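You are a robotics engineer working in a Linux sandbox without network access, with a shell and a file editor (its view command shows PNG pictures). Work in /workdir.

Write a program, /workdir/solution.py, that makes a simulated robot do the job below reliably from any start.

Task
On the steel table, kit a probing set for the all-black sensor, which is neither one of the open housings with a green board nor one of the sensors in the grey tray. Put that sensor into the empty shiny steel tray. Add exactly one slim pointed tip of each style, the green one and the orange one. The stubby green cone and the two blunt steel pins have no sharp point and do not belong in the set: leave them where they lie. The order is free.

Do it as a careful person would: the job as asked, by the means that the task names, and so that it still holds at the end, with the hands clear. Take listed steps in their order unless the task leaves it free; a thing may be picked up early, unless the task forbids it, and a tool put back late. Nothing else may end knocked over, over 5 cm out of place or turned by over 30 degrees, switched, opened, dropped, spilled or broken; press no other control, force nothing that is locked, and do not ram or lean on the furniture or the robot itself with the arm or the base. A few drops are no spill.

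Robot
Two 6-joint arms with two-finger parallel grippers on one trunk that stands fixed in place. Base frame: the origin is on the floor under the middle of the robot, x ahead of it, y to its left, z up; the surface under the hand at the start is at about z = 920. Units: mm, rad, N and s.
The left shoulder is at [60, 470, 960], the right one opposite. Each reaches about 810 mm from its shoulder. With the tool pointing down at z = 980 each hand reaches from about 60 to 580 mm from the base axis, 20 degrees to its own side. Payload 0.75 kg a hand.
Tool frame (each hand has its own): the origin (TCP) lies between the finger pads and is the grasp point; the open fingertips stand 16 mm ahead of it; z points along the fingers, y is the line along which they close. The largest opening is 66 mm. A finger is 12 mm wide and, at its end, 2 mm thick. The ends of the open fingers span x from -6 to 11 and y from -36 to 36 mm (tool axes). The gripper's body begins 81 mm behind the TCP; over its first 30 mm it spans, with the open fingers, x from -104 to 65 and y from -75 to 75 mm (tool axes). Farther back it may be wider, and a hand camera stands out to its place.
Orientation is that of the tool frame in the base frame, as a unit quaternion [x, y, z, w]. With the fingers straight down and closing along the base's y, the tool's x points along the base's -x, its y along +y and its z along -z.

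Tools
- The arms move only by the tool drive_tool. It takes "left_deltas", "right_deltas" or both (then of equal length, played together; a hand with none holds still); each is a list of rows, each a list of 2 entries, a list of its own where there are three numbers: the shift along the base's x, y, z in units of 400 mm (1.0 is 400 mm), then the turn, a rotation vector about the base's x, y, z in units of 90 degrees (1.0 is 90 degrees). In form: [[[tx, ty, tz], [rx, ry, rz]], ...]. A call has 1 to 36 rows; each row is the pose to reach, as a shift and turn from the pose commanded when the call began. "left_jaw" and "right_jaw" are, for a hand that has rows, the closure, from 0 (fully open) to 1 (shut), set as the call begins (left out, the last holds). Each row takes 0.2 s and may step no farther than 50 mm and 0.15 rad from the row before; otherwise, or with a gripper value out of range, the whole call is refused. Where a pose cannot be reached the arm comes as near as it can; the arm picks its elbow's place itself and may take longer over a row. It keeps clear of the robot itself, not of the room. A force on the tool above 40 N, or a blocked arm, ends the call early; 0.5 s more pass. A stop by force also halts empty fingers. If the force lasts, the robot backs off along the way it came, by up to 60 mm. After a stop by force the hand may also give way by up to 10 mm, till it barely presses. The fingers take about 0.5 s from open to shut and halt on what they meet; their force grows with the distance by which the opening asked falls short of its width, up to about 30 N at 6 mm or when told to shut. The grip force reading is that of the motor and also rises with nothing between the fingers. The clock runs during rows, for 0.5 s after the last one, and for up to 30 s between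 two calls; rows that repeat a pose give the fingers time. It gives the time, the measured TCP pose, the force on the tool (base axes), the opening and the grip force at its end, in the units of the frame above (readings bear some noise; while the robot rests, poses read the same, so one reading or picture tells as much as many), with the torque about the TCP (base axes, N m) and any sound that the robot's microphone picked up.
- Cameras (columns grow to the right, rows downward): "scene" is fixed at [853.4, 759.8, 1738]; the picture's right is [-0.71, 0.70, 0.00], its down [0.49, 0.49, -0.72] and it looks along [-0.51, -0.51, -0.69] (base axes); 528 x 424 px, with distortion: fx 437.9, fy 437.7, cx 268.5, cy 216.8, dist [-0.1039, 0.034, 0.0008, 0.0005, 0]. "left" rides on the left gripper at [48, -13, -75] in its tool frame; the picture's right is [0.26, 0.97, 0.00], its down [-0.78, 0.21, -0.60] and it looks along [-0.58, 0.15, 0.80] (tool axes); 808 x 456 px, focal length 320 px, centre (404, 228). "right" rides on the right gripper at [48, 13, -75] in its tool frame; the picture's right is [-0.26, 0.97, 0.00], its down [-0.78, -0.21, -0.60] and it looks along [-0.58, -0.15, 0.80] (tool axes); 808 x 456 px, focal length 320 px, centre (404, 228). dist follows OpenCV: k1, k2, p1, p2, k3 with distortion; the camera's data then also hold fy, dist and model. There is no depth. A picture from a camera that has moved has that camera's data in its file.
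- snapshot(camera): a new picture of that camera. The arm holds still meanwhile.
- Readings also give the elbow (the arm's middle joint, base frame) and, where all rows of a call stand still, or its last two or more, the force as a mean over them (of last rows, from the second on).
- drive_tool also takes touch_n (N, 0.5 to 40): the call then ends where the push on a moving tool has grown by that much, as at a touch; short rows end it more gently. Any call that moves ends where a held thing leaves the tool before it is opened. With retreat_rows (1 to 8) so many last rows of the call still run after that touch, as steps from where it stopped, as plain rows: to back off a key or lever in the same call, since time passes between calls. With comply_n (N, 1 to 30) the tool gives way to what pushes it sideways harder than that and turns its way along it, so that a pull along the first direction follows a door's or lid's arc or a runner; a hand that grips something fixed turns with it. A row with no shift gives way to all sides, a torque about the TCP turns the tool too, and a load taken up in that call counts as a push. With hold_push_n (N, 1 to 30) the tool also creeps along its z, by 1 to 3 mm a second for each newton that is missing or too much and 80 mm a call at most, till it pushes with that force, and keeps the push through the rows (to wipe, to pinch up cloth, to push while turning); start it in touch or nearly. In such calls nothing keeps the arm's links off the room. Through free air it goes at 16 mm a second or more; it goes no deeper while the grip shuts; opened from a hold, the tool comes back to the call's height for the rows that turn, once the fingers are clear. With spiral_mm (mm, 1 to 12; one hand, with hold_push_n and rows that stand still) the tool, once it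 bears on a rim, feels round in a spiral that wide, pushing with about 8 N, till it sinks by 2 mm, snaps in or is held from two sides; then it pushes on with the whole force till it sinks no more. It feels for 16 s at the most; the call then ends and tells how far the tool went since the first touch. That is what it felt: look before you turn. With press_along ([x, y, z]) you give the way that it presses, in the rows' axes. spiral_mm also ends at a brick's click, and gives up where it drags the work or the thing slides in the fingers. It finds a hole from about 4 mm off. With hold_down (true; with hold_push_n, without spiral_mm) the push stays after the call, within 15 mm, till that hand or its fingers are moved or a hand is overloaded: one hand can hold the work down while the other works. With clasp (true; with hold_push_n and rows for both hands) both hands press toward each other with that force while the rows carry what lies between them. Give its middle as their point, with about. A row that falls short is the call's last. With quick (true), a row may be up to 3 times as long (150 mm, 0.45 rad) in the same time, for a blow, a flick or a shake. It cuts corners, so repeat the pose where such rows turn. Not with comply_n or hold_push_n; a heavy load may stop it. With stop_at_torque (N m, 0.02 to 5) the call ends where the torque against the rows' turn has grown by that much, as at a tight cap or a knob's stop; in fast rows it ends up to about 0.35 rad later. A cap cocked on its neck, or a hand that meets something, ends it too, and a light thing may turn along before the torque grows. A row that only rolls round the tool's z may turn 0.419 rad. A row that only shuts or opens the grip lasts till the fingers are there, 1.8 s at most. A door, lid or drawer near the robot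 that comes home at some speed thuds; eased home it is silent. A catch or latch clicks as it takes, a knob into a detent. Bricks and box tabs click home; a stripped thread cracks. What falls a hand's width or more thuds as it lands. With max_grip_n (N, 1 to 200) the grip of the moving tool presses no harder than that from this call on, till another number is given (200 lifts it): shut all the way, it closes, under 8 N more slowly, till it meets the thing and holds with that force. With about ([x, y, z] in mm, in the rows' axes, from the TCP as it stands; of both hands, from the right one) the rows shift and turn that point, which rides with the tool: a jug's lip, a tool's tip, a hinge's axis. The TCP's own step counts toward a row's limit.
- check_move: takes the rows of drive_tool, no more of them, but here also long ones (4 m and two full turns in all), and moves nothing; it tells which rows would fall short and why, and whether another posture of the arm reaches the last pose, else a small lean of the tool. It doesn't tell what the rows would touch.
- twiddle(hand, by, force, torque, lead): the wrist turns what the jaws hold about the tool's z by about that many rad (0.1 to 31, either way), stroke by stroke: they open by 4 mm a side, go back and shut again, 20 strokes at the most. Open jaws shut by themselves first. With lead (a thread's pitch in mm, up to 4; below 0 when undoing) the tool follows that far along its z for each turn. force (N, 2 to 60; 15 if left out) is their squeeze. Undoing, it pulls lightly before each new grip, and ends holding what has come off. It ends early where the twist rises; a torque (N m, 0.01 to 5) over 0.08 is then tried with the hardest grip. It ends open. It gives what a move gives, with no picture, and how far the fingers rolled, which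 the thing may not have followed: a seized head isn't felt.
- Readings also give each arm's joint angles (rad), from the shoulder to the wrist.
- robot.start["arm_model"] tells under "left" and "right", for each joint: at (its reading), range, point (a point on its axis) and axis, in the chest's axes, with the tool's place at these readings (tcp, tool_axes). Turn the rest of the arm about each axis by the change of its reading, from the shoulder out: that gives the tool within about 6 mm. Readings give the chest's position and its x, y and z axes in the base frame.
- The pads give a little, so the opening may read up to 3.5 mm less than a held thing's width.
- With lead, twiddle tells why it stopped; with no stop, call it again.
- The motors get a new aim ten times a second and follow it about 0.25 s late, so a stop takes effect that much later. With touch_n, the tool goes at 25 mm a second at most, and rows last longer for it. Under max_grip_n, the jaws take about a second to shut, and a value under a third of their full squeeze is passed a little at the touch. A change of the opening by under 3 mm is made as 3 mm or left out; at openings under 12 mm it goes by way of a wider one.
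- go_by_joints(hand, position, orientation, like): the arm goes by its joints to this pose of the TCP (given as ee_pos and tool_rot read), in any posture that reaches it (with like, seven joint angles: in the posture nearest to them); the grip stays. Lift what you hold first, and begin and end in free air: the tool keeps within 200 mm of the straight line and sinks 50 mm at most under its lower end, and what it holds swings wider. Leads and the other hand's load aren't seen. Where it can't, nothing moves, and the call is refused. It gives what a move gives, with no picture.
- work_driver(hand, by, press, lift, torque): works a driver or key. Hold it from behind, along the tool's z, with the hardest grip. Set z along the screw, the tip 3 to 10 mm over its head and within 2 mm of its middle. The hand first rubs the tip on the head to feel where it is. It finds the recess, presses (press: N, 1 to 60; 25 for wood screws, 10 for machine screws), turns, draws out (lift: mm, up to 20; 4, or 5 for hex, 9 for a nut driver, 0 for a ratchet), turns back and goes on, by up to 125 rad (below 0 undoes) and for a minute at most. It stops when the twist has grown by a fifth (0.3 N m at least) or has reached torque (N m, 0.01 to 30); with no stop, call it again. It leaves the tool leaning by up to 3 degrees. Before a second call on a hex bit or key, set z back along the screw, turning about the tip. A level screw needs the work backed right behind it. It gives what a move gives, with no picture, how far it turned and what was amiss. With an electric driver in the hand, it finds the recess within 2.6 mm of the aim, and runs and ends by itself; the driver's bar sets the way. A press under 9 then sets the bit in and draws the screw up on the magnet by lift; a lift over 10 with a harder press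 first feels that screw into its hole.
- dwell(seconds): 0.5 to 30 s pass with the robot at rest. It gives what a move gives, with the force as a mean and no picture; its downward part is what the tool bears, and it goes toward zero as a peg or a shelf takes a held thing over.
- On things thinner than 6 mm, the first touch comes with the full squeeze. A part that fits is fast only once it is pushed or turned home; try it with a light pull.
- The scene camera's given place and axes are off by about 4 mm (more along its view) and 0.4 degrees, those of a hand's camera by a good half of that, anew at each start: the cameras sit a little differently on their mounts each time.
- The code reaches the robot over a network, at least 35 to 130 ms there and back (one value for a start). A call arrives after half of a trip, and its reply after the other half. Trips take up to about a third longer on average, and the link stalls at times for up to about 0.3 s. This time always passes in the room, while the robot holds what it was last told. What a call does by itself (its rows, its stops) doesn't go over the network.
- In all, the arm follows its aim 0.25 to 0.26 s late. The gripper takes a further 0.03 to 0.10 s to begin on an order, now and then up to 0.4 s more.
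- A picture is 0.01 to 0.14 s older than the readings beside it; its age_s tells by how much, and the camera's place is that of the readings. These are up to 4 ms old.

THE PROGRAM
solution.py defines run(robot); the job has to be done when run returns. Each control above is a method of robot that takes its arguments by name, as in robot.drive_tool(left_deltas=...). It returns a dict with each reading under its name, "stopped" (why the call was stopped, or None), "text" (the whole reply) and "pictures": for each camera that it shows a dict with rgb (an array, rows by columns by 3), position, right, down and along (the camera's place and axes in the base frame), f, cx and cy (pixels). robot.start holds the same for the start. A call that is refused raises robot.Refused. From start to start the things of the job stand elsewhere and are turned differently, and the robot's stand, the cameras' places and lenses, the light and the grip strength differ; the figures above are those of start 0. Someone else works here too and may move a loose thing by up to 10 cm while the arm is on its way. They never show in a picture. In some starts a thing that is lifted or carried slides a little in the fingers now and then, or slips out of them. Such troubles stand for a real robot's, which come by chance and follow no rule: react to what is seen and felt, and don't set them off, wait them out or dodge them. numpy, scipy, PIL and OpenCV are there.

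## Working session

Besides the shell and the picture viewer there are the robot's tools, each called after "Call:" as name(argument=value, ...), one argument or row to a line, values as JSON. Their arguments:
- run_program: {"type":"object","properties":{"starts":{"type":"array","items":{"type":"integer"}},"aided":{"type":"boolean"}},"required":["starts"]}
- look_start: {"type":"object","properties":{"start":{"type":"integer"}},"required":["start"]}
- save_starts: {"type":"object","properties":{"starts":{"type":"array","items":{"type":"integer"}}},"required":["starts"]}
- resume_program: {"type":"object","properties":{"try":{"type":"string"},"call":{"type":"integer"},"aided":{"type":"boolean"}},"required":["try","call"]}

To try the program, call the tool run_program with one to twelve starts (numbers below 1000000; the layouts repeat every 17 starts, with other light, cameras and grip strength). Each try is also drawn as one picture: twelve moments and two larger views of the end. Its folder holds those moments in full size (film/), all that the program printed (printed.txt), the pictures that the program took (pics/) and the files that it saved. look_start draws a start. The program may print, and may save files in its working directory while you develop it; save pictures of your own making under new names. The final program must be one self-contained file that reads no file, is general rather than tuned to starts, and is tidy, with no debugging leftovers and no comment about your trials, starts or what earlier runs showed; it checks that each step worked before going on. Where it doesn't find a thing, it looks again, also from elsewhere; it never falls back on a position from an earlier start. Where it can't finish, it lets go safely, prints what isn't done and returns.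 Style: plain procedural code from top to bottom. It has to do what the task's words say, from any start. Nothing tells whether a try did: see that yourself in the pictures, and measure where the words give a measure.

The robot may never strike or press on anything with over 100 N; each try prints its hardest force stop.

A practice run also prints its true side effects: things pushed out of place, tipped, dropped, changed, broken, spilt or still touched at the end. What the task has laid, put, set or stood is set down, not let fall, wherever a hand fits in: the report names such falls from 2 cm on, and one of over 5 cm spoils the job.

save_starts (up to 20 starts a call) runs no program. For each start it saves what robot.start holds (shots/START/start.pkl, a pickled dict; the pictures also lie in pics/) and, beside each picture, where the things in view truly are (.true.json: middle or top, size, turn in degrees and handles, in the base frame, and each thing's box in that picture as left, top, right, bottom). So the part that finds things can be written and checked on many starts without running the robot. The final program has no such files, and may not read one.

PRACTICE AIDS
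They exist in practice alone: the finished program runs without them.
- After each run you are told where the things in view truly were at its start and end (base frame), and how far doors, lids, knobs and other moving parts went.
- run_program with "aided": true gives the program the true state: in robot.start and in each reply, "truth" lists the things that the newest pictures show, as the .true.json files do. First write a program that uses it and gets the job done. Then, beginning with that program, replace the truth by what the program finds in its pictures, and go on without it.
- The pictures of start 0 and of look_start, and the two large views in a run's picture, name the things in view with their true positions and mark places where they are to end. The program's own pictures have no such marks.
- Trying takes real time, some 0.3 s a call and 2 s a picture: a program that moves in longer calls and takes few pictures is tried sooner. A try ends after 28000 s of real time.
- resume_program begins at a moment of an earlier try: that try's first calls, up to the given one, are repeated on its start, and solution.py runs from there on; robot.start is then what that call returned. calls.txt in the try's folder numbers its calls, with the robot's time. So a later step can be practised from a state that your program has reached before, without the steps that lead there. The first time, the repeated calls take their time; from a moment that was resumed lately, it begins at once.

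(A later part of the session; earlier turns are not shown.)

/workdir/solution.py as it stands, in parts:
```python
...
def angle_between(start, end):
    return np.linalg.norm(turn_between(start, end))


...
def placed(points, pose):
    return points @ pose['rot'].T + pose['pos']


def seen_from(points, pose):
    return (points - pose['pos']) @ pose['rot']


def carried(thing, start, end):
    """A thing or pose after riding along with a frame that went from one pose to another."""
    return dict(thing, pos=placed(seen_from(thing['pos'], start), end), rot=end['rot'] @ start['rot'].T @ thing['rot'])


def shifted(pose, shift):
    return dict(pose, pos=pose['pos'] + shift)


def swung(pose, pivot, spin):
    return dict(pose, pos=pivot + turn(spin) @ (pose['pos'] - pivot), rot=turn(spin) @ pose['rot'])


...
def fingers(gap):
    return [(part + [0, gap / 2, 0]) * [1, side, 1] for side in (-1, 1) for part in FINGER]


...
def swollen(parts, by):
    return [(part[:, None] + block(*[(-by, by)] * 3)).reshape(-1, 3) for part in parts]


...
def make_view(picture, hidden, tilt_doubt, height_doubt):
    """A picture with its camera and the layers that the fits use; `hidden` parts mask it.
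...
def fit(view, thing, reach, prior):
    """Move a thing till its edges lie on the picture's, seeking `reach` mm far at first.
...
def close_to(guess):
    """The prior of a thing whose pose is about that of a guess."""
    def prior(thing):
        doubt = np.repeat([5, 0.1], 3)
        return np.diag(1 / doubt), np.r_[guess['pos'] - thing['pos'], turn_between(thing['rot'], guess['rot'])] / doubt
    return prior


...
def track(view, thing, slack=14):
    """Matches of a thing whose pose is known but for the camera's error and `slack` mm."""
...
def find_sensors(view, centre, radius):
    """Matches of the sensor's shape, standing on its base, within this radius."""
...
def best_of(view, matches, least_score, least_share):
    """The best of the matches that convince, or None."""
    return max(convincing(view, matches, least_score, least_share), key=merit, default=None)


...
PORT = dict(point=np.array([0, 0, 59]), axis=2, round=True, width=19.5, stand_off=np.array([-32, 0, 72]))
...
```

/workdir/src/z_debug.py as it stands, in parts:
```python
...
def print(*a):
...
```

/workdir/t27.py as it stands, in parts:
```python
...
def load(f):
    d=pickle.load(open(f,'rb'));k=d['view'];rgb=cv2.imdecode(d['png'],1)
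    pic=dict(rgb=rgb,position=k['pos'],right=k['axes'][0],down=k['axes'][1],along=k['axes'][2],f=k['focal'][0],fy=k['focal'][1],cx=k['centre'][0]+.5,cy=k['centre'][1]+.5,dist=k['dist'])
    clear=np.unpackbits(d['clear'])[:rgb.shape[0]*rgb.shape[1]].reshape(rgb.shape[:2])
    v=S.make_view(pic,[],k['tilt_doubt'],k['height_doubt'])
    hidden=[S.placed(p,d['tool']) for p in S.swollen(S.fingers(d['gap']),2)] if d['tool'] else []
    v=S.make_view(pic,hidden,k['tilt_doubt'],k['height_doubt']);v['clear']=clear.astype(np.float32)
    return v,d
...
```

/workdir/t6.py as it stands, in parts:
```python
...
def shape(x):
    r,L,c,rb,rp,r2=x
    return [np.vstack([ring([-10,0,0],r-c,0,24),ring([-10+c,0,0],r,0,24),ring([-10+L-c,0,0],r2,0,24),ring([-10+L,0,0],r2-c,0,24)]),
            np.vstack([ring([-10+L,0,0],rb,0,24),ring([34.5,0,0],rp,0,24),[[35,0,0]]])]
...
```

Call:
run_program(
  starts=[5000,5001,5002,5003,5004,5005,5006,5007,5008,5009,5010,5011],
)

```text
start 5000: the program ran to its end; ended at 179 s after 91 calls; force stops 0; side effects: none; picture: runs/031_start5000/film.png
truly, at the start (base frame, mm): pressure sensor middle [663.0, 250.0, 957.0], turned -40.0 degrees; steel tray middle [452.0, -33.0, 945.0], turned -169.0 degrees; dosing nozzle middle [510.0, -217.0, 927.0], turned 0.0 degrees; dosing nozzle middle [410.0, -217.0, 927.0], turned 0.0 degrees; tumbling cone middle [661.0, -81.0, 932.0], turned -144.0 degrees; eight millimetre gauge pin middle [631.0, -213.0, 925.0], turned 0.0 degrees; nine millimetre gauge pin middle [371.0, 177.0, 926.0], turned 0.0 degrees
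truly, at the end (base frame, mm): pressure sensor middle [467.0, -39.0, 961.0], turned -69.0 degrees; steel tray middle [444.0, -34.0, 945.0], turned -169.0 degrees; dosing nozzle middle [376.0, -11.0, 931.0], turned 0.0 degrees; dosing nozzle middle [402.0, -88.0, 931.0], turned 15.0 degrees; tumbling cone middle [661.0, -81.0, 932.0], turned -144.0 degrees; eight millimetre gauge pin middle [631.0, -213.0, 925.0], turned 0.0 degrees; nine millimetre gauge pin middle [371.0, 177.0, 926.0], turned 0.0 degrees; staked housing middle [590.0, -485.0, 937.0], turned -95.0 degrees; returned sensor middle [590.0, -660.0, 961.0], turned 1.0 degrees
The sensor and both tips lie in the tray.

start 5001: the program ran to its end; ended at 162 s after 84 calls; force stops 0; side effects: none; picture: runs/031_start5001/film.png
truly, at the start (base frame, mm): pressure sensor middle [605.0, 283.0, 957.0], turned -83.0 degrees; steel tray middle [345.0, -55.0, 945.0], turned 8.0 degrees; dosing nozzle middle [510.0, -217.0, 927.0], turned 0.0 degrees; dosing nozzle middle [410.0, -217.0, 927.0], turned 0.0 degrees; tumbling cone middle [732.0, -205.0, 932.0], turned -177.0 degrees; eight millimetre gauge pin middle [631.0, -213.0, 925.0], turned 0.0 degrees; nine millimetre gauge pin middle [371.0, 177.0, 926.0], turned 0.0 degrees
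truly, at the end (base frame, mm): pressure sensor middle [316.0, -64.0, 961.0], turned -122.0 degrees; steel tray middle [342.0, -53.0, 945.0], turned 7.0 degrees; dosing nozzle middle [403.0, -2.0, 931.0], turned -46.0 degrees; dosing nozzle middle [409.0, -70.0, 931.0], turned -15.0 degrees; tumbling cone middle [732.0, -205.0, 932.0], turned -177.0 degrees; eight millimetre gauge pin middle [631.0, -213.0, 925.0], turned 0.0 degrees; nine millimetre gauge pin middle [371.0, 177.0, 926.0], turned 0.0 degrees; staked housing middle [590.0, -485.0, 937.0], turned -95.0 degrees; returned sensor middle [590.0, -660.0, 961.0], turned 1.0 degrees
The sensor and both tips lie in the tray.

start 5002: the program ran to its end; ended at 152 s after 82 calls; force stops 0; side effects: none; picture: runs/031_start5002/film.png
truly, at the start (base frame, mm): pressure sensor middle [688.0, 233.0, 957.0], turned 151.0 degrees; steel tray middle [383.0, 69.0, 945.0], turned -12.0 degrees; dosing nozzle middle [560.0, -167.0, 927.0], turned 0.0 degrees; dosing nozzle middle [460.0, -167.0, 927.0], turned 0.0 degrees; tumbling cone middle [684.0, 50.0, 932.0], turned -82.0 degrees; eight millimetre gauge pin middle [681.0, -163.0, 925.0], turned 0.0 degrees; nine millimetre gauge pin middle [421.0, 227.0, 926.0], turned 0.0 degrees
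truly, at the end (base frame, mm): pressure sensor middle [411.0, 64.0, 961.0], turned 120.0 degrees; steel tray middle [383.0, 70.0, 945.0], turned -12.0 degrees; dosing nozzle middle [337.0, 126.0, 931.0], turned -8.0 degrees; dosing nozzle middle [322.0, 54.0, 931.0], turned -15.0 degrees; tumbling cone middle [684.0, 50.0, 932.0], turned -82.0 degrees; eight millimetre gauge pin middle [681.0, -163.0, 925.0], turned 0.0 degrees; nine millimetre gauge pin middle [421.0, 227.0, 926.0], turned 0.0 degrees; staked housing middle [640.0, -435.0, 937.0], turned -95.0 degrees; returned sensor middle [640.0, -610.0, 961.0], turned 1.0 degrees
The sensor and both tips lie in the tray.

start 5003: the program ran to its end; ended at 168 s after 85 calls; force stops 0; side effects: none; picture: runs/031_start5003/film.png
truly, at the start (base frame, mm): pressure sensor middle [673.0, 278.0, 957.0], turned 78.0 degrees; steel tray middle [412.0, 115.0, 945.0], turned -68.0 degrees; dosing nozzle middle [560.0, -67.0, 927.0], turned 0.0 degrees; dosing nozzle middle [460.0, -67.0, 927.0], turned 0.0 degrees; tumbling cone middle [723.0, 110.0, 932.0], turned -19.0 degrees; eight millimetre gauge pin middle [681.0, -63.0, 925.0], turned 0.0 degrees; nine millimetre gauge pin middle [421.0, 327.0, 926.0], turned 0.0 degrees
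truly, at the end (base frame, mm): pressure sensor middle [414.0, 137.0, 961.0], turned 63.0 degrees; steel tray middle [413.0, 111.0, 945.0], turned -67.0 degrees; dosing nozzle middle [476.0, 76.0, 931.0], turned -57.0 degrees; dosing nozzle middle [408.0, 39.0, 931.0], turned -55.0 degrees; tumbling cone middle [723.0, 110.0, 932.0], turned -19.0 degrees; eight millimetre gauge pin middle [681.0, -63.0, 925.0], turned 0.0 degrees; nine millimetre gauge pin middle [421.0, 327.0, 926.0], turned 0.0 degrees; returned sensor middle [640.0, -510.0, 961.0], turned 1.0 degrees; staked housing middle [640.0, -335.0, 937.0], turned -95.0 degrees
The sensor and both tips lie in the tray.

start 5004: the program ran to its end; ended at 244 s after 114 calls; force stops 1, the hardest at 40 N; side effects: none; picture: runs/031_start5004/film.png
truly, at the start (base frame, mm): pressure sensor middle [667.0, 204.0, 957.0], turned -50.0 degrees; steel tray middle [427.0, -64.0, 945.0], turned -169.0 degrees; dosing nozzle middle [510.0, -217.0, 927.0], turned 0.0 degrees; dosing nozzle middle [410.0, -217.0, 927.0], turned 0.0 degrees; tumbling cone middle [660.0, -20.0, 932.0], turned 47.0 degrees; eight millimetre gauge pin middle [631.0, -213.0, 925.0], turned 0.0 degrees; nine millimetre gauge pin middle [371.0, 177.0, 926.0], turned 0.0 degrees
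truly, at the end (base frame, mm): pressure sensor middle [447.0, -46.0, 961.0], turned -115.0 degrees; steel tray middle [424.0, -65.0, 945.0], turned -169.0 degrees; dosing nozzle middle [382.0, -116.0, 931.0], turned 15.0 degrees; dosing nozzle middle [373.0, -35.0, 931.0], turned -29.0 degrees; tumbling cone middle [660.0, -20.0, 932.0], turned 47.0 degrees; eight millimetre gauge pin middle [631.0, -213.0, 925.0], turned 0.0 degrees; staked housing middle [590.0, -485.0, 937.0], turned -95.0 degrees; returned sensor middle [590.0, -660.0, 961.0], turned 1.0 degrees; staked housing middle [730.0, -515.0, 937.0], turned -94.0 degrees; returned sensor middle [710.0, -660.0, 961.0], turned 2.0 degrees; incoming tray middle [710.0, -660.0, 930.0], turned 0.0 degrees
The sensor has slipped from the fingers.
The sensor and both tips lie in the tray.

start 5005: the program ran to its end; ended at 165 s after 82 calls; force stops 0; side effects: none; picture: runs/031_start5005/film.png
truly, at the start (base frame, mm): pressure sensor middle [472.0, 136.0, 957.0], turned -89.0 degrees; steel tray middle [398.0, -86.0, 945.0], turned 0.0 degrees; dosing nozzle middle [510.0, -217.0, 927.0], turned 0.0 degrees; dosing nozzle middle [410.0, -217.0, 927.0], turned 0.0 degrees; tumbling cone middle [704.0, 5.0, 932.0], turned 102.0 degrees; eight millimetre gauge pin middle [631.0, -213.0, 925.0], turned 0.0 degrees; nine millimetre gauge pin middle [371.0, 177.0, 926.0], turned 0.0 degrees
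truly, at the end (base frame, mm): pressure sensor middle [382.0, -69.0, 961.0], turned -119.0 degrees; steel tray middle [405.0, -86.0, 945.0], turned 1.0 degrees; dosing nozzle middle [476.0, -42.0, 931.0], turned -30.0 degrees; dosing nozzle middle [465.0, -117.0, 931.0], turned -16.0 degrees; tumbling cone middle [704.0, 5.0, 932.0], turned 102.0 degrees; eight millimetre gauge pin middle [631.0, -213.0, 925.0], turned 0.0 degrees; nine millimetre gauge pin middle [371.0, 177.0, 926.0], turned 0.0 degrees; staked housing middle [590.0, -485.0, 937.0], turned -95.0 degrees; returned sensor middle [590.0, -660.0, 961.0], turned 1.0 degrees; staked housing middle [730.0, -515.0, 937.0], turned -94.0 degrees
The sensor and both tips lie in the tray.

start 5006: the program ran to its end; ended at 179 s after 93 calls; force stops 0; side effects: none; picture: runs/031_start5006/film.png
truly, at the start (base frame, mm): pressure sensor middle [591.0, 317.0, 957.0], turned 63.0 degrees; steel tray middle [401.0, 40.0, 945.0], turned -109.0 degrees; dosing nozzle middle [560.0, -167.0, 927.0], turned 0.0 degrees; dosing nozzle middle [460.0, -167.0, 927.0], turned 0.0 degrees; tumbling cone middle [754.0, 73.0, 932.0], turned 140.0 degrees; eight millimetre gauge pin middle [681.0, -163.0, 925.0], turned 0.0 degrees; nine millimetre gauge pin middle [421.0, 227.0, 926.0], turned 0.0 degrees
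truly, at the end (base frame, mm): pressure sensor middle [410.0, 67.0, 961.0], turned 18.0 degrees; steel tray middle [397.0, 41.0, 945.0], turned -110.0 degrees; dosing nozzle middle [430.0, -14.0, 931.0], turned -81.0 degrees; dosing nozzle middle [349.0, -2.0, 931.0], turned -20.0 degrees; tumbling cone middle [754.0, 73.0, 932.0], turned 140.0 degrees; eight millimetre gauge pin middle [681.0, -163.0, 925.0], turned 0.0 degrees; nine millimetre gauge pin middle [421.0, 227.0, 926.0], turned 0.0 degrees; staked housing middle [640.0, -435.0, 937.0], turned -95.0 degrees; returned sensor middle [640.0, -610.0, 961.0], turned 1.0 degrees
The sensor and both tips lie in the tray.

start 5007: the program ran to its end; ended at 193 s after 100 calls; force stops 0; side effects: none; picture: runs/031_start5007/film.png
truly, at the start (base frame, mm): pressure sensor middle [600.0, 216.0, 957.0], turned -144.0 degrees; steel tray middle [490.0, -64.0, 945.0], turned 86.0 degrees; dosing nozzle middle [510.0, -217.0, 927.0], turned 0.0 degrees; dosing nozzle middle [410.0, -217.0, 927.0], turned 0.0 degrees; tumbling cone middle [632.0, -132.0, 932.0], turned -54.0 degrees; eight millimetre gauge pin middle [631.0, -213.0, 925.0], turned 0.0 degrees; nine millimetre gauge pin middle [371.0, 177.0, 926.0], turned 0.0 degrees
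truly, at the end (base frame, mm): pressure sensor middle [477.0, -28.0, 961.0], turned -173.0 degrees; steel tray middle [491.0, -62.0, 945.0], turned 86.0 degrees; dosing nozzle middle [512.0, -129.0, 931.0], turned -106.0 degrees; dosing nozzle middle [427.0, -107.0, 931.0], turned 89.0 degrees; tumbling cone middle [632.0, -132.0, 932.0], turned -54.0 degrees; eight millimetre gauge pin middle [631.0, -213.0, 925.0], turned 0.0 degrees; nine millimetre gauge pin middle [371.0, 177.0, 926.0], turned 0.0 degrees; staked housing middle [590.0, -485.0, 937.0], turned -95.0 degrees; returned sensor middle [590.0, -660.0, 961.0], turned 1.0 degrees; staked housing middle [730.0, -515.0, 937.0], turned -94.0 degrees
The sensor and both tips lie in the tray.

start 5008: the program ran to its end; ended at 163 s after 84 calls; force stops 0; side effects: none; picture: runs/031_start5008/film.png
truly, at the start (base frame, mm): pressure sensor middle [647.0, 174.0, 957.0], turned 70.0 degrees; steel tray middle [375.0, -17.0, 945.0], turned -68.0 degrees; dosing nozzle middle [510.0, -217.0, 927.0], turned 0.0 degrees; dosing nozzle middle [410.0, -217.0, 927.0], turned 0.0 degrees; tumbling cone middle [625.0, -24.0, 932.0], turned -160.0 degrees; eight millimetre gauge pin middle [631.0, -213.0, 925.0], turned 0.0 degrees; nine millimetre gauge pin middle [371.0, 177.0, 926.0], turned 0.0 degrees
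truly, at the end (base frame, mm): pressure sensor middle [374.0, 1.0, 961.0], turned 41.0 degrees; steel tray middle [375.0, -18.0, 945.0], turned -68.0 degrees; dosing nozzle middle [431.0, -68.0, 931.0], turned -90.0 degrees; dosing nozzle middle [364.0, -82.0, 931.0], turned -75.0 degrees; tumbling cone middle [625.0, -24.0, 932.0], turned -160.0 degrees; eight millimetre gauge pin middle [631.0, -213.0, 925.0], turned 0.0 degrees; nine millimetre gauge pin middle [371.0, 177.0, 926.0], turned 0.0 degrees; staked housing middle [590.0, -485.0, 937.0], turned -95.0 degrees; returned sensor middle [590.0, -660.0, 961.0], turned 1.0 degrees
The sensor and both tips lie in the tray.

start 5009: the program ran to its end; ended at 186 s after 100 calls; force stops 0; side effects: none; picture: runs/031_start5009/film.png
truly, at the start (base frame, mm): pressure sensor middle [634.0, 251.0, 957.0], turned -77.0 degrees; steel tray middle [430.0, 37.0, 945.0], turned 163.0 degrees; dosing nozzle middle [510.0, -117.0, 927.0], turned 0.0 degrees; dosing nozzle middle [410.0, -117.0, 927.0], turned 0.0 degrees; tumbling cone middle [602.0, 74.0, 932.0], turned -168.0 degrees; eight millimetre gauge pin middle [631.0, -113.0, 925.0], turned 0.0 degrees; nine millimetre gauge pin middle [371.0, 277.0, 926.0], turned 0.0 degrees
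truly, at the end (base frame, mm): pressure sensor middle [461.0, 29.0, 961.0], turned -101.0 degrees; steel tray middle [429.0, 40.0, 945.0], turned 163.0 degrees; dosing nozzle middle [390.0, 92.0, 931.0], turned -14.0 degrees; dosing nozzle middle [370.0, 30.0, 931.0], turned -11.0 degrees; tumbling cone middle [602.0, 74.0, 932.0], turned -168.0 degrees; eight millimetre gauge pin middle [631.0, -113.0, 925.0], turned 0.0 degrees; nine millimetre gauge pin middle [371.0, 277.0, 926.0], turned 0.0 degrees; returned sensor middle [590.0, -560.0, 961.0], turned 1.0 degrees; staked housing middle [590.0, -385.0, 937.0], turned -95.0 degrees; returned sensor middle [710.0, -560.0, 961.0], turned 2.0 degrees; incoming tray middle [710.0, -560.0, 930.0], turned 0.0 degrees; staked housing middle [730.0, -415.0, 937.0], turned -94.0 degrees
The sensor has slipped from the fingers.
The sensor and both tips lie in the tray.

start 5010: the program ran to its end; ended at 187 s after 101 calls; force stops 0; side effects: none; picture: runs/031_start5010/film.png
truly, at the start (base frame, mm): pressure sensor middle [544.0, 265.0, 957.0], turned -49.0 degrees; steel tray middle [447.0, 28.0, 945.0], turned -28.0 degrees; dosing nozzle middle [560.0, -167.0, 927.0], turned 0.0 degrees; dosing nozzle middle [460.0, -167.0, 927.0], turned 0.0 degrees; tumbling cone middle [674.0, -50.0, 932.0], turned -5.0 degrees; eight millimetre gauge pin middle [681.0, -163.0, 925.0], turned 0.0 degrees; nine millimetre gauge pin middle [421.0, 227.0, 926.0], turned 0.0 degrees
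truly, at the end (base frame, mm): pressure sensor middle [467.0, 9.0, 961.0], turned -101.0 degrees; steel tray middle [448.0, 30.0, 945.0], turned -28.0 degrees; dosing nozzle middle [414.0, 94.0, 931.0], turned -21.0 degrees; dosing nozzle middle [390.0, 31.0, 931.0], turned -29.0 degrees; tumbling cone middle [674.0, -50.0, 932.0], turned -5.0 degrees; eight millimetre gauge pin middle [681.0, -163.0, 925.0], turned 0.0 degrees; nine millimetre gauge pin middle [421.0, 227.0, 926.0], turned 0.0 degrees; staked housing middle [640.0, -435.0, 937.0], turned -95.0 degrees; returned sensor middle [640.0, -610.0, 961.0], turned 1.0 degrees
The sensor has slipped from the fingers.
The sensor and both tips lie in the tray.

start 5011: the program ran to its end; ended at 212 s after 106 calls; force stops 0; side effects: none; picture: runs/031_start5011/film.png
truly, at the start (base frame, mm): pressure sensor middle [606.0, 195.0, 957.0], turned 177.0 degrees; steel tray middle [384.0, 104.0, 945.0], turned -170.0 degrees; dosing nozzle middle [560.0, -67.0, 927.0], turned 0.0 degrees; dosing nozzle middle [460.0, -67.0, 927.0], turned 0.0 degrees; tumbling cone middle [754.0, -71.0, 932.0], turned 148.0 degrees; eight millimetre gauge pin middle [681.0, -63.0, 925.0], turned 0.0 degrees; nine millimetre gauge pin middle [421.0, 327.0, 926.0], turned 0.0 degrees
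truly, at the end (base frame, mm): pressure sensor middle [408.0, 99.0, 961.0], turned 168.0 degrees; steel tray middle [385.0, 105.0, 945.0], turned -170.0 degrees; dosing nozzle middle [328.0, 142.0, 931.0], turned 7.0 degrees; dosing nozzle middle [332.0, 81.0, 931.0], turned 15.0 degrees; tumbling cone middle [754.0, -71.0, 932.0], turned 148.0 degrees; eight millimetre gauge pin middle [681.0, -63.0, 925.0], turned 0.0 degrees; nine millimetre gauge pin middle [421.0, 327.0, 926.0], turned 0.0 degrees; returned sensor middle [640.0, -510.0, 961.0], turned 1.0 degrees; staked housing middle [640.0, -335.0, 937.0], turned -95.0 degrees
The sensor and both tips lie in the tray.
```

View /workdir/runs/031_start5004/film.png

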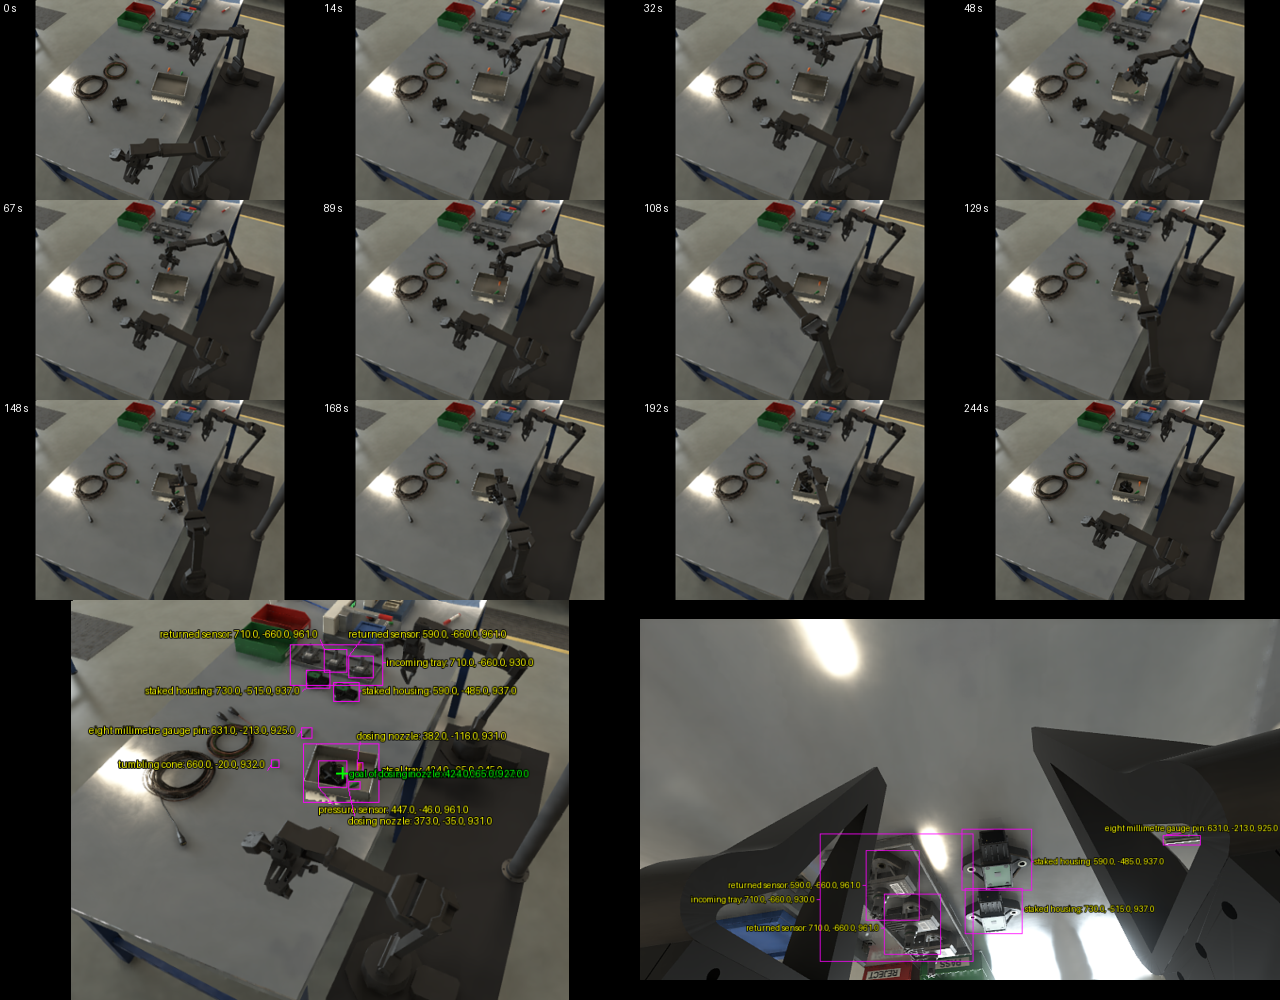

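```bash
cd /workdir && cp solution.py old/final_v20.py && mkdir -p old/v20 && cp src/*.py old/v20/ && ls runs/031_start5004 runs/031_start5004/pics | grep -v json | tr '\n' ' '; cut -c1-110 runs/031_start5004/calls.txt | awk '{printf "%s | ", $0}' | cut -c1-6000
```

```text
runs/031_start5004: calls.txt film film.png pics printed.txt solution.py  runs/031_start5004/pics: 000_left.png 000_right.png 000_scene.png 004_scene.png 007_right.png 009_right.png 014_right.png 017_right.png 023_right.png 026_right.png 033_right.png 036_right.png 038_right.png 043_right.png 046_right.png 052_right.png 055_right.png 063_right.png 068_left.png 071_left.png 075_left.png 077_left.png 082_left.png 085_scene.png 089_left.png 098_left.png 100_left.png 102_left.png 106_left.png 108_left.png 113_left.png 115_scene.png 116_left.png 118_left.png 120_scene.png 121_left.png 123_left.png 129_left.png 133_right.png 136_right.png 138_right.png 1 2.7 s drive_tool | 2 5.9 s drive_tool | 3 6.0 s snapshot | 4 14.5 s drive_tool | 5 14.6 s snapshot | 6 17.1 s drive_tool | 7 17.3 s snapshot | 8 21.1 s drive_tool | 9 22.5 s drive_tool | 10 24.1 s drive_tool | 11 24.3 s snapshot | 12 26.4 s drive_tool | 13 26.5 s snapshot | 14 28.2 s drive_tool | 15 29.9 s drive_tool | 16 32.2 s drive_tool | 17 35.4 s drive_tool | 18 35.6 s snapshot | 19 41.3 s drive_tool | 20 41.4 s snapshot | 21 44.3 s drive_tool | 22 45.9 s drive_tool | 23 47.9 s drive_tool | 24 49.6 s drive_tool | 25 51.3 s drive_tool | 26 51.4 s snapshot | 27 54.3 s drive_tool | 28 54.5 s snapshot | 29 57.4 s drive_tool | 30 57.5 s snapshot | 31 61.6 s drive_tool | 32 63.2 s drive_tool | 33 64.9 s drive_tool | 34 65.0 s snapshot | 35 67.1 s drive_tool | 36 67.3 s snapshot | 37 69.0 s drive_tool | 38 70.6 s drive_tool | 39 72.9 s drive_tool | 40 76.6 s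 drive_tool | 41 76.8 s snapshot | 42 82.7 s drive_tool | 43 82.8 s snapshot | 44 85.7 s drive_tool | 45 87.1 s drive_tool | 46 89.2 s drive_tool | 47 90.8 s drive_tool | 48 94.3 s drive_tool | 49 94.4 s snapshot | 50 96.3 s drive_tool | 51 100.0 s drive_tool | 52 104.3 s drive_tool | 53 104.5 s snapshot | 54 108.1 s drive_tool | 55 108.2 s snapshot | 56 112.2 s drive_tool | 57 113.8 s drive_tool | 58 114.0 s snapshot | 59 117.4 s drive_tool | 60 117.5 s snapshot | 61 119.4 s drive_tool | 62 121.5 s drive_tool | 63 125.3 s drive_tool | 64 125.5 s snapshot | 65 129.0 s drive_tool | 66 129.2 s snapshot | 67 131.3 s drive_tool | 68 132.6 s drive_tool | 69 134.2 s dwell | 70 134.3 s snapshot | 71 138.5 s drive_tool | 72 140.2 s dwell | 73 141.8 s drive_tool | 74 143.7 s drive_tool | 75 145.4 s drive_tool | 76 148.5 s drive_tool | 77 148.6 s snapshot | 78 151.6 s drive_tool | 79 151.7 s snapshot | 80 154.2 s drive_tool | 81 154.3 s snapshot | 82 158.5 s drive_tool | 83 160.1 s drive_tool | 84 160.3 s snapshot | 85 163.7 s drive_tool | 86 163.8 s snapshot | 87 165.7 s drive_tool | 88 168.0 s drive_tool | 89 169.6 s drive_tool | 90 169.8 s snapshot | 91 173.3 s drive_tool | 92 173.4 s snapshot | 93 174.0 s snapshot | 94 177.9 s drive_tool | 95 178.1 s snapshot | 96 181.9 s drive_tool | 97 182.0 s snapshot | 98 182.6 s snapshot | 99 185.4 s drive_tool | 100 185.5 s snapshot | 101 188.5 s drive_tool | 102 190.4 s drive_tool | 103 192.5 s drive_tool | 104 194.8 s drive_tool | 105 194.9 s snapshot | 106 200.6 s drive_tool | 107 204.7 s drive_tool | 108 204.8 s snapshot | 109 235.1 s drive_tool | 110 235.2 s snapshot | 111 237.6 s drive_tool | 112 237.8 s snapshot | 113 239.7 s drive_tool | 114 243.9 s drive_tool | 
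```

```bash
cd /workdir && cat > p.py <<'E'
import sys,cv2,numpy as np,glob
run=sys.argv[1]
ims=[]
for n in sys.argv[2:]:
    f=glob.glob(f'runs/{run}/pics/{int(n):03d}_*.png')[0]
    im=cv2.imread(f);o=np.zeros((456,808,3),np.uint8);o[:im.shape[0],:im.shape[1]]=im
    cv2.putText(o,f.split('/')[-1],(8,22),0,.7,(0,255,255),2);ims.append(o)
c=2 if len(ims)<=4 else 3
while len(ims)%c: ims.append(ims[0]*0)
g=np.vstack([np.hstack(ims[i:i+c]) for i in range(0,len(ims),c)])
if c==3: g=cv2.resize(g,None,fx=.75,fy=.75,interpolation=cv2.INTER_AREA)
cv2.imwrite('z.png',g)
E
python p.py 031_start5004 82 85 89 98 100 113 133 136 138; for n in 082 089 113 116 118 121 123; do python -c "
import json;d=json.load(open('runs/031_start5004/pics/${n}_left.json'));print($n,d.get('position'),d.get('along'))"; done
```

```text
113 [279.0, 118.1, 1097.5] [0.6508, -0.725, -0.2255]
116 [376.3, 8.9, 1095.1] [0.7943, -0.5394, -0.2797]
118 [261.3, 127.8, 1101.7] [0.6762, -0.7029, -0.2209]
121 [378.2, 8.7, 1094.9] [0.7832, -0.5462, -0.2971]
123 [381.1, 11.4, 1025.2] [0.7566, -0.5781, -0.3055]  File "<string>", line 2
    import json;d=json.load(open('runs/031_start5004/pics/082_left.json'));print(082,d.get('position'),d.get('along'))
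                                                                                 ^
SyntaxError: leading zeros in decimal integer literals are not permitted; use an 0o prefix for octal integers
  File "<string>", line 2
    import json;d=json.load(open('runs/031_start5004/pics/089_left.json'));print(089,d.get('position'),d.get('along'))
                                                                                 ^
SyntaxError: leading zeros in decimal integer literals are not permitted; use an 0o prefix for octal integers
```

View /workdir/z.png

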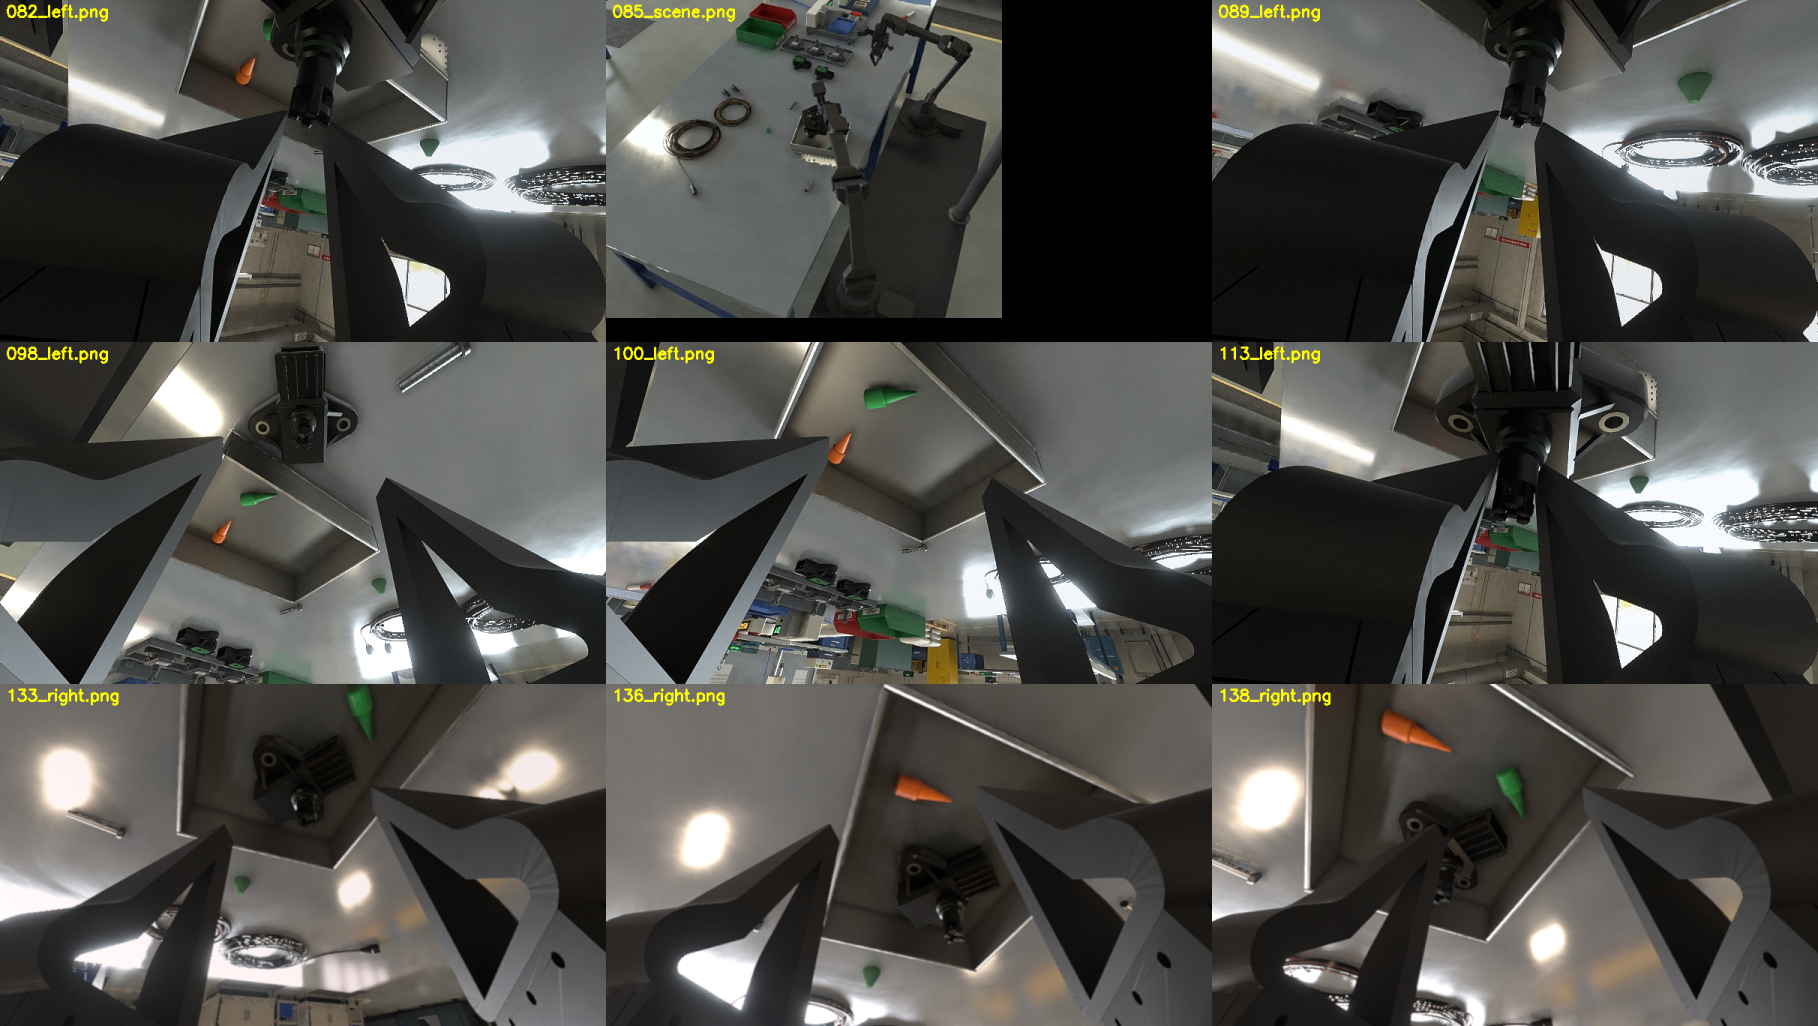

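```bash
cd /workdir && for d in runs/030_* runs/02[6-9]_*; do [ -f $d/log.txt ] && awk -v d=$d '/=== kit/{n=$3} n=="sensor" && /set down at/{s=$0; getline; if ($0 ~ /look/) print substr(d,6), s, "|", $0}' $d/log.txt; done | cut -c1-220; echo; echo set-down heights over all debug runs; for d in runs/01[3-9]_* runs/02[0-3]_* runs/030_*; do [ -f $d/log.txt ] && ! grep -q TEST $d/log.txt && awk -v d=$d '/=== kit/{n=$3} /set down at/{gsub(/[][]/," "); print n, $6, substr(d,6)}' $d/log.txt; done | sort -k2,2gr | awk '{c[$1]++; if (c[$1]<=10) s[$1]=s[$1]" "$2"("$3")"} END{for (k in c) print k, c[k], s[k]}'; cat t27.py | head -20
```

```text
030_start1044   set down at [0.7 0.  2.4] 3 17.3 |   look 33 t=176 left sensor: NONE 0.53/0.38/1.27 0.48/0.38/1.27 0.40/0.46/1.27
030_start2018   set down at [ 0.7 -1.2  6.9] 3 17.3 |   look 27 t=135 left sensor: [471.2  17.6 933.1] yaw -83 tilt 1.6 score 0.69 share 0.36 moved [-1.6 -0.6  2.1]
030_start4000   set down at [ 2.4 -1.4 -0.5] 7 17.7 |   look 29 t=148 left sensor: [416.1 130.9 924. ] yaw 42 tilt 6.2 score 0.63 share 0.35 moved [-1.5  3.3  0.5]
030_start4001   set down at [ 1.9 -0.2  4.8] 3 17.1 |   look 26 t=133 left sensor: [457.4 -62.9 930.5] yaw -82 tilt 7.9 score 0.56 share 0.34 moved [ 2.3 -0.6  1.6]
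030_start4002   set down at [ 0.9 -0.4 -2.3] 7 17.3 |   look 43 t=212 left sensor: [407.3 -80.4 924.7] yaw -103 tilt 1.1 score 0.56 share 0.35 moved [-1.6  3.9  0.1]
030_start4003   set down at [ 2.3 -0.9  5.9] 3 17.7 |   look 27 t=138 left sensor: [402.6  73.1 932.4] yaw 13 tilt 7.5 score 0.59 share 0.41 moved [-5.8  3.4  2.4]
030_start4004   set down at [2.4 1.1 2.3] 3 17.0 |   look 43 t=237 left sensor: [493.3 -33.8 926.2] yaw 127 tilt 1.1 score 0.58 share 0.42 moved [ 1.4  1.  -0.1]
030_start4005   set down at [-1.5 -1.6  2.3] 3 17.2 |   look 26 t=136 left sensor: [378.5  14.1 926.7] yaw 56 tilt 2.1 score 0.56 share 0.35 moved [1.9 2.  0.4]
030_start4006   set down at [ 2.2 -0.8 -0. ] 7 17.9 |   look 26 t=137 left sensor: NONE 0.53/0.41/1.29 0.46/0.41/1.29 0.41/0.39/1.29
030_start4007   set down at [ 3.6 -0.2  1.9] 3 17.4 |   look 28 t=137 left sensor: [473.7   9.  928.5] yaw -97 tilt 1.5 score 0.57 share 0.36 moved [-1.8 -0.4  2.5]
030_start4008   set down at [ 1.7 -1.1  8.7] 3 17.4 |   look 29 t=156 left sensor: [419.2 108.  933.6] yaw 164 tilt 1.5 score 0.60 share 0.35 moved [0.3 0.1 0.9]
030_start4009   set down at [ 1.4 -0.5  5.1] 3 17.3 |   look 37 t=192 left sensor: [366.1 -95.7 927.5] yaw -114 tilt 1.9 score 0.71 share 0.31 moved [-0.6  0.9 -1.5]

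set-down heights over all debug runs
orange 49  9.8(017_start52) 6.4(023_start61) 5.7(017_start44) 5.4(023_start57) 5.1(030_start4001) 4.9(023_start55) 4.9(023_start66) 4.8(017_start51) 4.3(017_start45) 4.1(023_start62)
sensor 49  8.8(013_start40) 8.7(030_start4008) 7.5(021_start2018) 7.2(013_start36) 7.(013_start31) 6.9(030_start2018) 6.5(017_start53) 5.9(030_start4003) 5.1(030_start4009) 4.9(013_start37)
green 49  6.3(017_start52) 6.3(030_start4001) 6.1(030_start4002) 5.9(017_start44) 5.5(023_start62) 5.4(030_start4000) 5.3(017_start49) 4.7(017_start45) 4.3(013_start36) 4.3(023_start55)
# re-score saved sensor looks: tracked / upright / tumbled
import sys,glob,pickle,numpy as np,os
os.environ['OMP_NUM_THREADS']='1'
import cv2; cv2.setNumThreads(1)
import solution as S
from multiprocessing import Pool
def load(f):
    d=pickle.load(open(f,'rb'));k=d['view'];rgb=cv2.imdecode(d['png'],1)
    pic=dict(rgb=rgb,position=k['pos'],right=k['axes'][0],down=k['axes'][1],along=k['axes'][2],f=k['focal'][0],fy=k['focal'][1],cx=k['centre'][0]+.5,cy=k['centre'][1]+.5,dist=k['dist'])
    clear=np.unpackbits(d['clear'])[:rgb.shape[0]*rgb.shape[1]].reshape(rgb.shape[:2])
    v=S.make_view(pic,[],k['tilt_doubt'],k['height_doubt'])
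    hidden=[S.placed(p,d['tool']) for p in S.swollen(S.fingers(d['gap']),2)] if d['tool'] else []
    v=S.make_view(pic,hidden,k['tilt_doubt'],k['height_doubt']);v['clear']=clear.astype(np.float32)
    return v,d
def show(v,ms,share):
    m=S.best_of(v,ms,0.2,share)
    return '   -                  ' if m is None else f"{m['score']:.2f}/{m['share']:.2f} t{np.degrees(np.arccos(m['rot'][2,2])):3.0f} d{m['darker']:.1f} "
def one(f):
    v,d=load(f);k=d['known']
    if k is None or k['name']!='sensor': return None
```

```bash
cd /workdir && for n in 055 063 133 136 138; do cat runs/031_start5004/pics/${n}_right.json | tr -d ' \n' | cut -c1-300; echo; done; python - <<'E'
import glob
for f in sorted(glob.glob('runs/0[23]*/calls.txt')):
    L=[l.split() for l in open(f)];t=[float(l[1]) for l in L]
    big=[(L[i][0],round(t[i]-t[i-1],1),L[i][3]) for i in range(5,len(t)) if t[i]-t[i-1]>12]
    if big: print(f[5:-10],big)
E
```

```text
{"position":[389.8,-171.7,1088.4],"right":[-0.9967,-0.0613,-0.0536],"down":[-0.081,0.8131,0.5765],"along":[0.0083,0.5789,-0.8153],"f":320.1,"cx":404.0,"cy":228.0,"age_s":0.027}

{"position":[332.1,-162.5,1110.5],"right":[-0.5749,0.8177,-0.0289],"down":[0.6424,0.4729,0.603],"along":[0.5068,0.3281,-0.7972],"f":320.1,"cx":404.0,"cy":228.0,"age_s":0.026}

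{"position":[349.8,-126.8,1142.2],"right":[-0.5953,0.8035,0.0078],"down":[0.5344,0.3888,0.7505],"along":[0.6,0.451,-0.6608],"f":320.1,"cx":404.0,"cy":228.0,"age_s":0.022}

{"position":[334.8,-164.8,1107.8],"right":[-0.5772,0.8163,-0.0246],"down":[0.6583,0.4829,0.5775],"along":[0.4833,0.3171,-0.8161],"f":320.1,"cx":404.0,"cy":228.0,"age_s":0.044}

{"position":[313.9,-92.3,1112.8],"right":[-0.6816,0.7316,-0.0164],"down":[0.5679,0.5431,0.6185],"along":[0.4614,0.4122,-0.7856],"f":320.1,"cx":404.0,"cy":228.0,"age_s":0.039}

023_start58 [('101', 13.3, 'drive_tool')]
024_start1033 [('82', 17.5, 'drive_tool'), ('84', 13.5, 'drive_tool'), ('86', 15.0, 'drive_tool'), ('88', 14.7, 'drive_tool'), ('90', 13.4, 'drive_tool'), ('92', 12.6, 'drive_tool')]
024_start1035 [('103', 24.1, 'drive_tool'), ('105', 21.6, 'drive_tool')]
024_start1038 [('94', 30.3, 'drive_tool'), ('96', 22.2, 'drive_tool')]
025_start1038 [('153', 14.3, 'drive_tool'), ('168', 17.0, 'drive_tool')]
030_start4004 [('135', 31.5, 'drive_tool')]
031_start5004 [('109', 30.3, 'drive_tool')]
```

```bash
cd /workdir && cat > t45.py <<'E'
import sys,glob,pickle,numpy as np,os,json
os.environ['OMP_NUM_THREADS']='1'
import cv2; cv2.setNumThreads(1)
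import solution as S
from multiprocessing import Pool
np.set_printoptions(suppress=True,precision=1)
def match(v,load,pose):
    pivot=S.placed(S.PAD,pose)
    guesses=[S.swung(load,pivot,a*pose['rot'][:,1]) for a in np.linspace(-.9,.9,13)]
    guesses+=[S.shifted(load,-s*load['rot'][:,2]) for s in (7,14,21)]
    ms=[S.fit(v,g,4,S.close_to(g)) for g in guesses]
    m=S.best_of(v,ms,.2,.2)
    if m is None: return None
    ang=lambda m:S.angle_between(load['rot'],m['rot'])
    o=S.best_of(v,[x for x in ms if (ang(x)>.32)!=(ang(m)>.32)],.2,.2)
    return (round(float(m['score']),2),round(float(m['share']),2),round(float(ang(m)),2),((m['pos']-load['pos'])@load['rot']).round(1).tolist(),o and round(float(o['score']),2))
def one(f):
    d=pickle.load(open(f,'rb'))
    if not d['holds'] or d['holds']['name']!='sensor' or 'up' in d['holds'] or not d['tool']: return
    k=d['view'];rgb=cv2.imdecode(d['png'],1)
    pic=dict(rgb=rgb,position=k['pos'],right=k['axes'][0],down=k['axes'][1],along=k['axes'][2],f=k['focal'][0],fy=k['focal'][1],cx=k['centre'][0]+.5,cy=k['centre'][1]+.5,dist=k['dist'])
    pose=d['tool'];v=S.make_view(pic,[S.placed(p,pose) for p in S.swollen(S.fingers(d['gap']),2)],.035,7)
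    load=dict(d['holds'],pos=S.placed(d['holds']['pos'],pose),rot=pose['rot']@d['holds']['rot'])
    return f[5:-4],d['known']['name'],match(v,load,pose)
def raw(run,n,gap):
    j=json.load(open(f'runs/{run}/pics/{n:03d}_left.json'));j['rgb']=cv2.imread(f'runs/{run}/pics/{n:03d}_left.png')[...,::-1].copy()
    C=np.transpose([j[a] for a in('right','down','along')]);M=np.transpose([[.26,.97,0],[-.78,.21,-.6],[-.58,.15,.8]])
    rot=S.Rotation.from_matrix(C@S.Rotation.from_matrix(M).as_matrix().T).as_matrix();pose=dict(pos=j['position']-rot@[48,-13,-75],rot=rot)
    return S.make_view(j,[S.placed(p,pose) for p in S.swollen(S.fingers(gap),2)],.07,10),pose
if __name__=='__main__':
    v,p=raw('031_start5004',75,43);s=S.best_of(v,S.find_sensors(v,np.array([660,220,920.]),130),.5,.3);print(s['pos'],s['score'])
    v,p=raw('031_start5004',77,43);s=S.best_of(v,S.track(v,s),.5,.3);print(s['pos'],s['score'],S.seen_from(S.placed(S.PORT['point'],s),p))
    for n in (82,89):
        v,q=raw('031_start5004',n,14);print(n,match(v,S.carried(s,p,q),q))
    runs=[r for r in sorted(glob.glob('runs/01[3-9]_*')+glob.glob('runs/02[0-3]_*')+glob.glob('runs/030_*')) if os.path.exists(r+'/log.txt') and 'TEST' not in open(r+'/log.txt').read()]
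    rs=[r for r in Pool(4).map(one,[f for r in runs for f in sorted(glob.glob(r+'/look*.pkl'))],8) if r]
    print(len(rs),'none',sum(r[2] is None for r in rs));rs=[r for r in rs if r[2]]
    print('score pct',np.percentile([r[2][0] for r in rs],[0,5,25,50,75]).round(2).tolist(),'other',np.sort([r[2][4] or 0 for r in rs])[-6:].tolist())
    for r in rs:
        if r[2][2]>.2 or abs(r[2][3][2])>4 or np.linalg.norm(r[2][3])>8: print(r)
E
timeout 560 python t45.py
```

```text
[668.  205.8 919.3] 0.6481094091577176
[666.  208.5 920.6] 0.6219637147464067 [ 4.1 -1.4  5.3]
82 (0.62, 0.33, 0.06, [-0.6, -1.0, -23.8], 0.44)
89 (0.59, 0.32, 0.05, [-0.5, -1.5, -23.9], 0.25)
143 none 0
score pct [0.47, 0.53, 0.61, 0.66, 0.7] other [0.56, 0.59, 0.6, 0.6, 0.62, 0.62]
('013_start31/look25', 'tray', (0.53, 0.36, 0.04, [-1.6, -0.2, -7.0], 0.33))
('013_start33/look35', 'tray', (0.52, 0.41, 0.14, [-2.5, 9.1, -1.3], 0.31))
('017_start50/look24', 'tray', (0.52, 0.48, 0.31, [-0.5, 11.7, 6.9], 0.36))
('017_start52/look23', 'tray', (0.68, 0.35, 0.02, [-0.6, -3.2, -5.2], 0.37))
('017_start52/look24', 'tray', (0.67, 0.35, 0.03, [-0.7, -2.4, -5.6], 0.41))
('017_start52/look25', 'tray', (0.68, 0.35, 0.04, [-1.2, -3.2, -4.6], 0.6))
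('030_start4003/look24', 'tray', (0.52, 0.46, 0.26, [2.3, -13.9, -2.3], 0.34))
```

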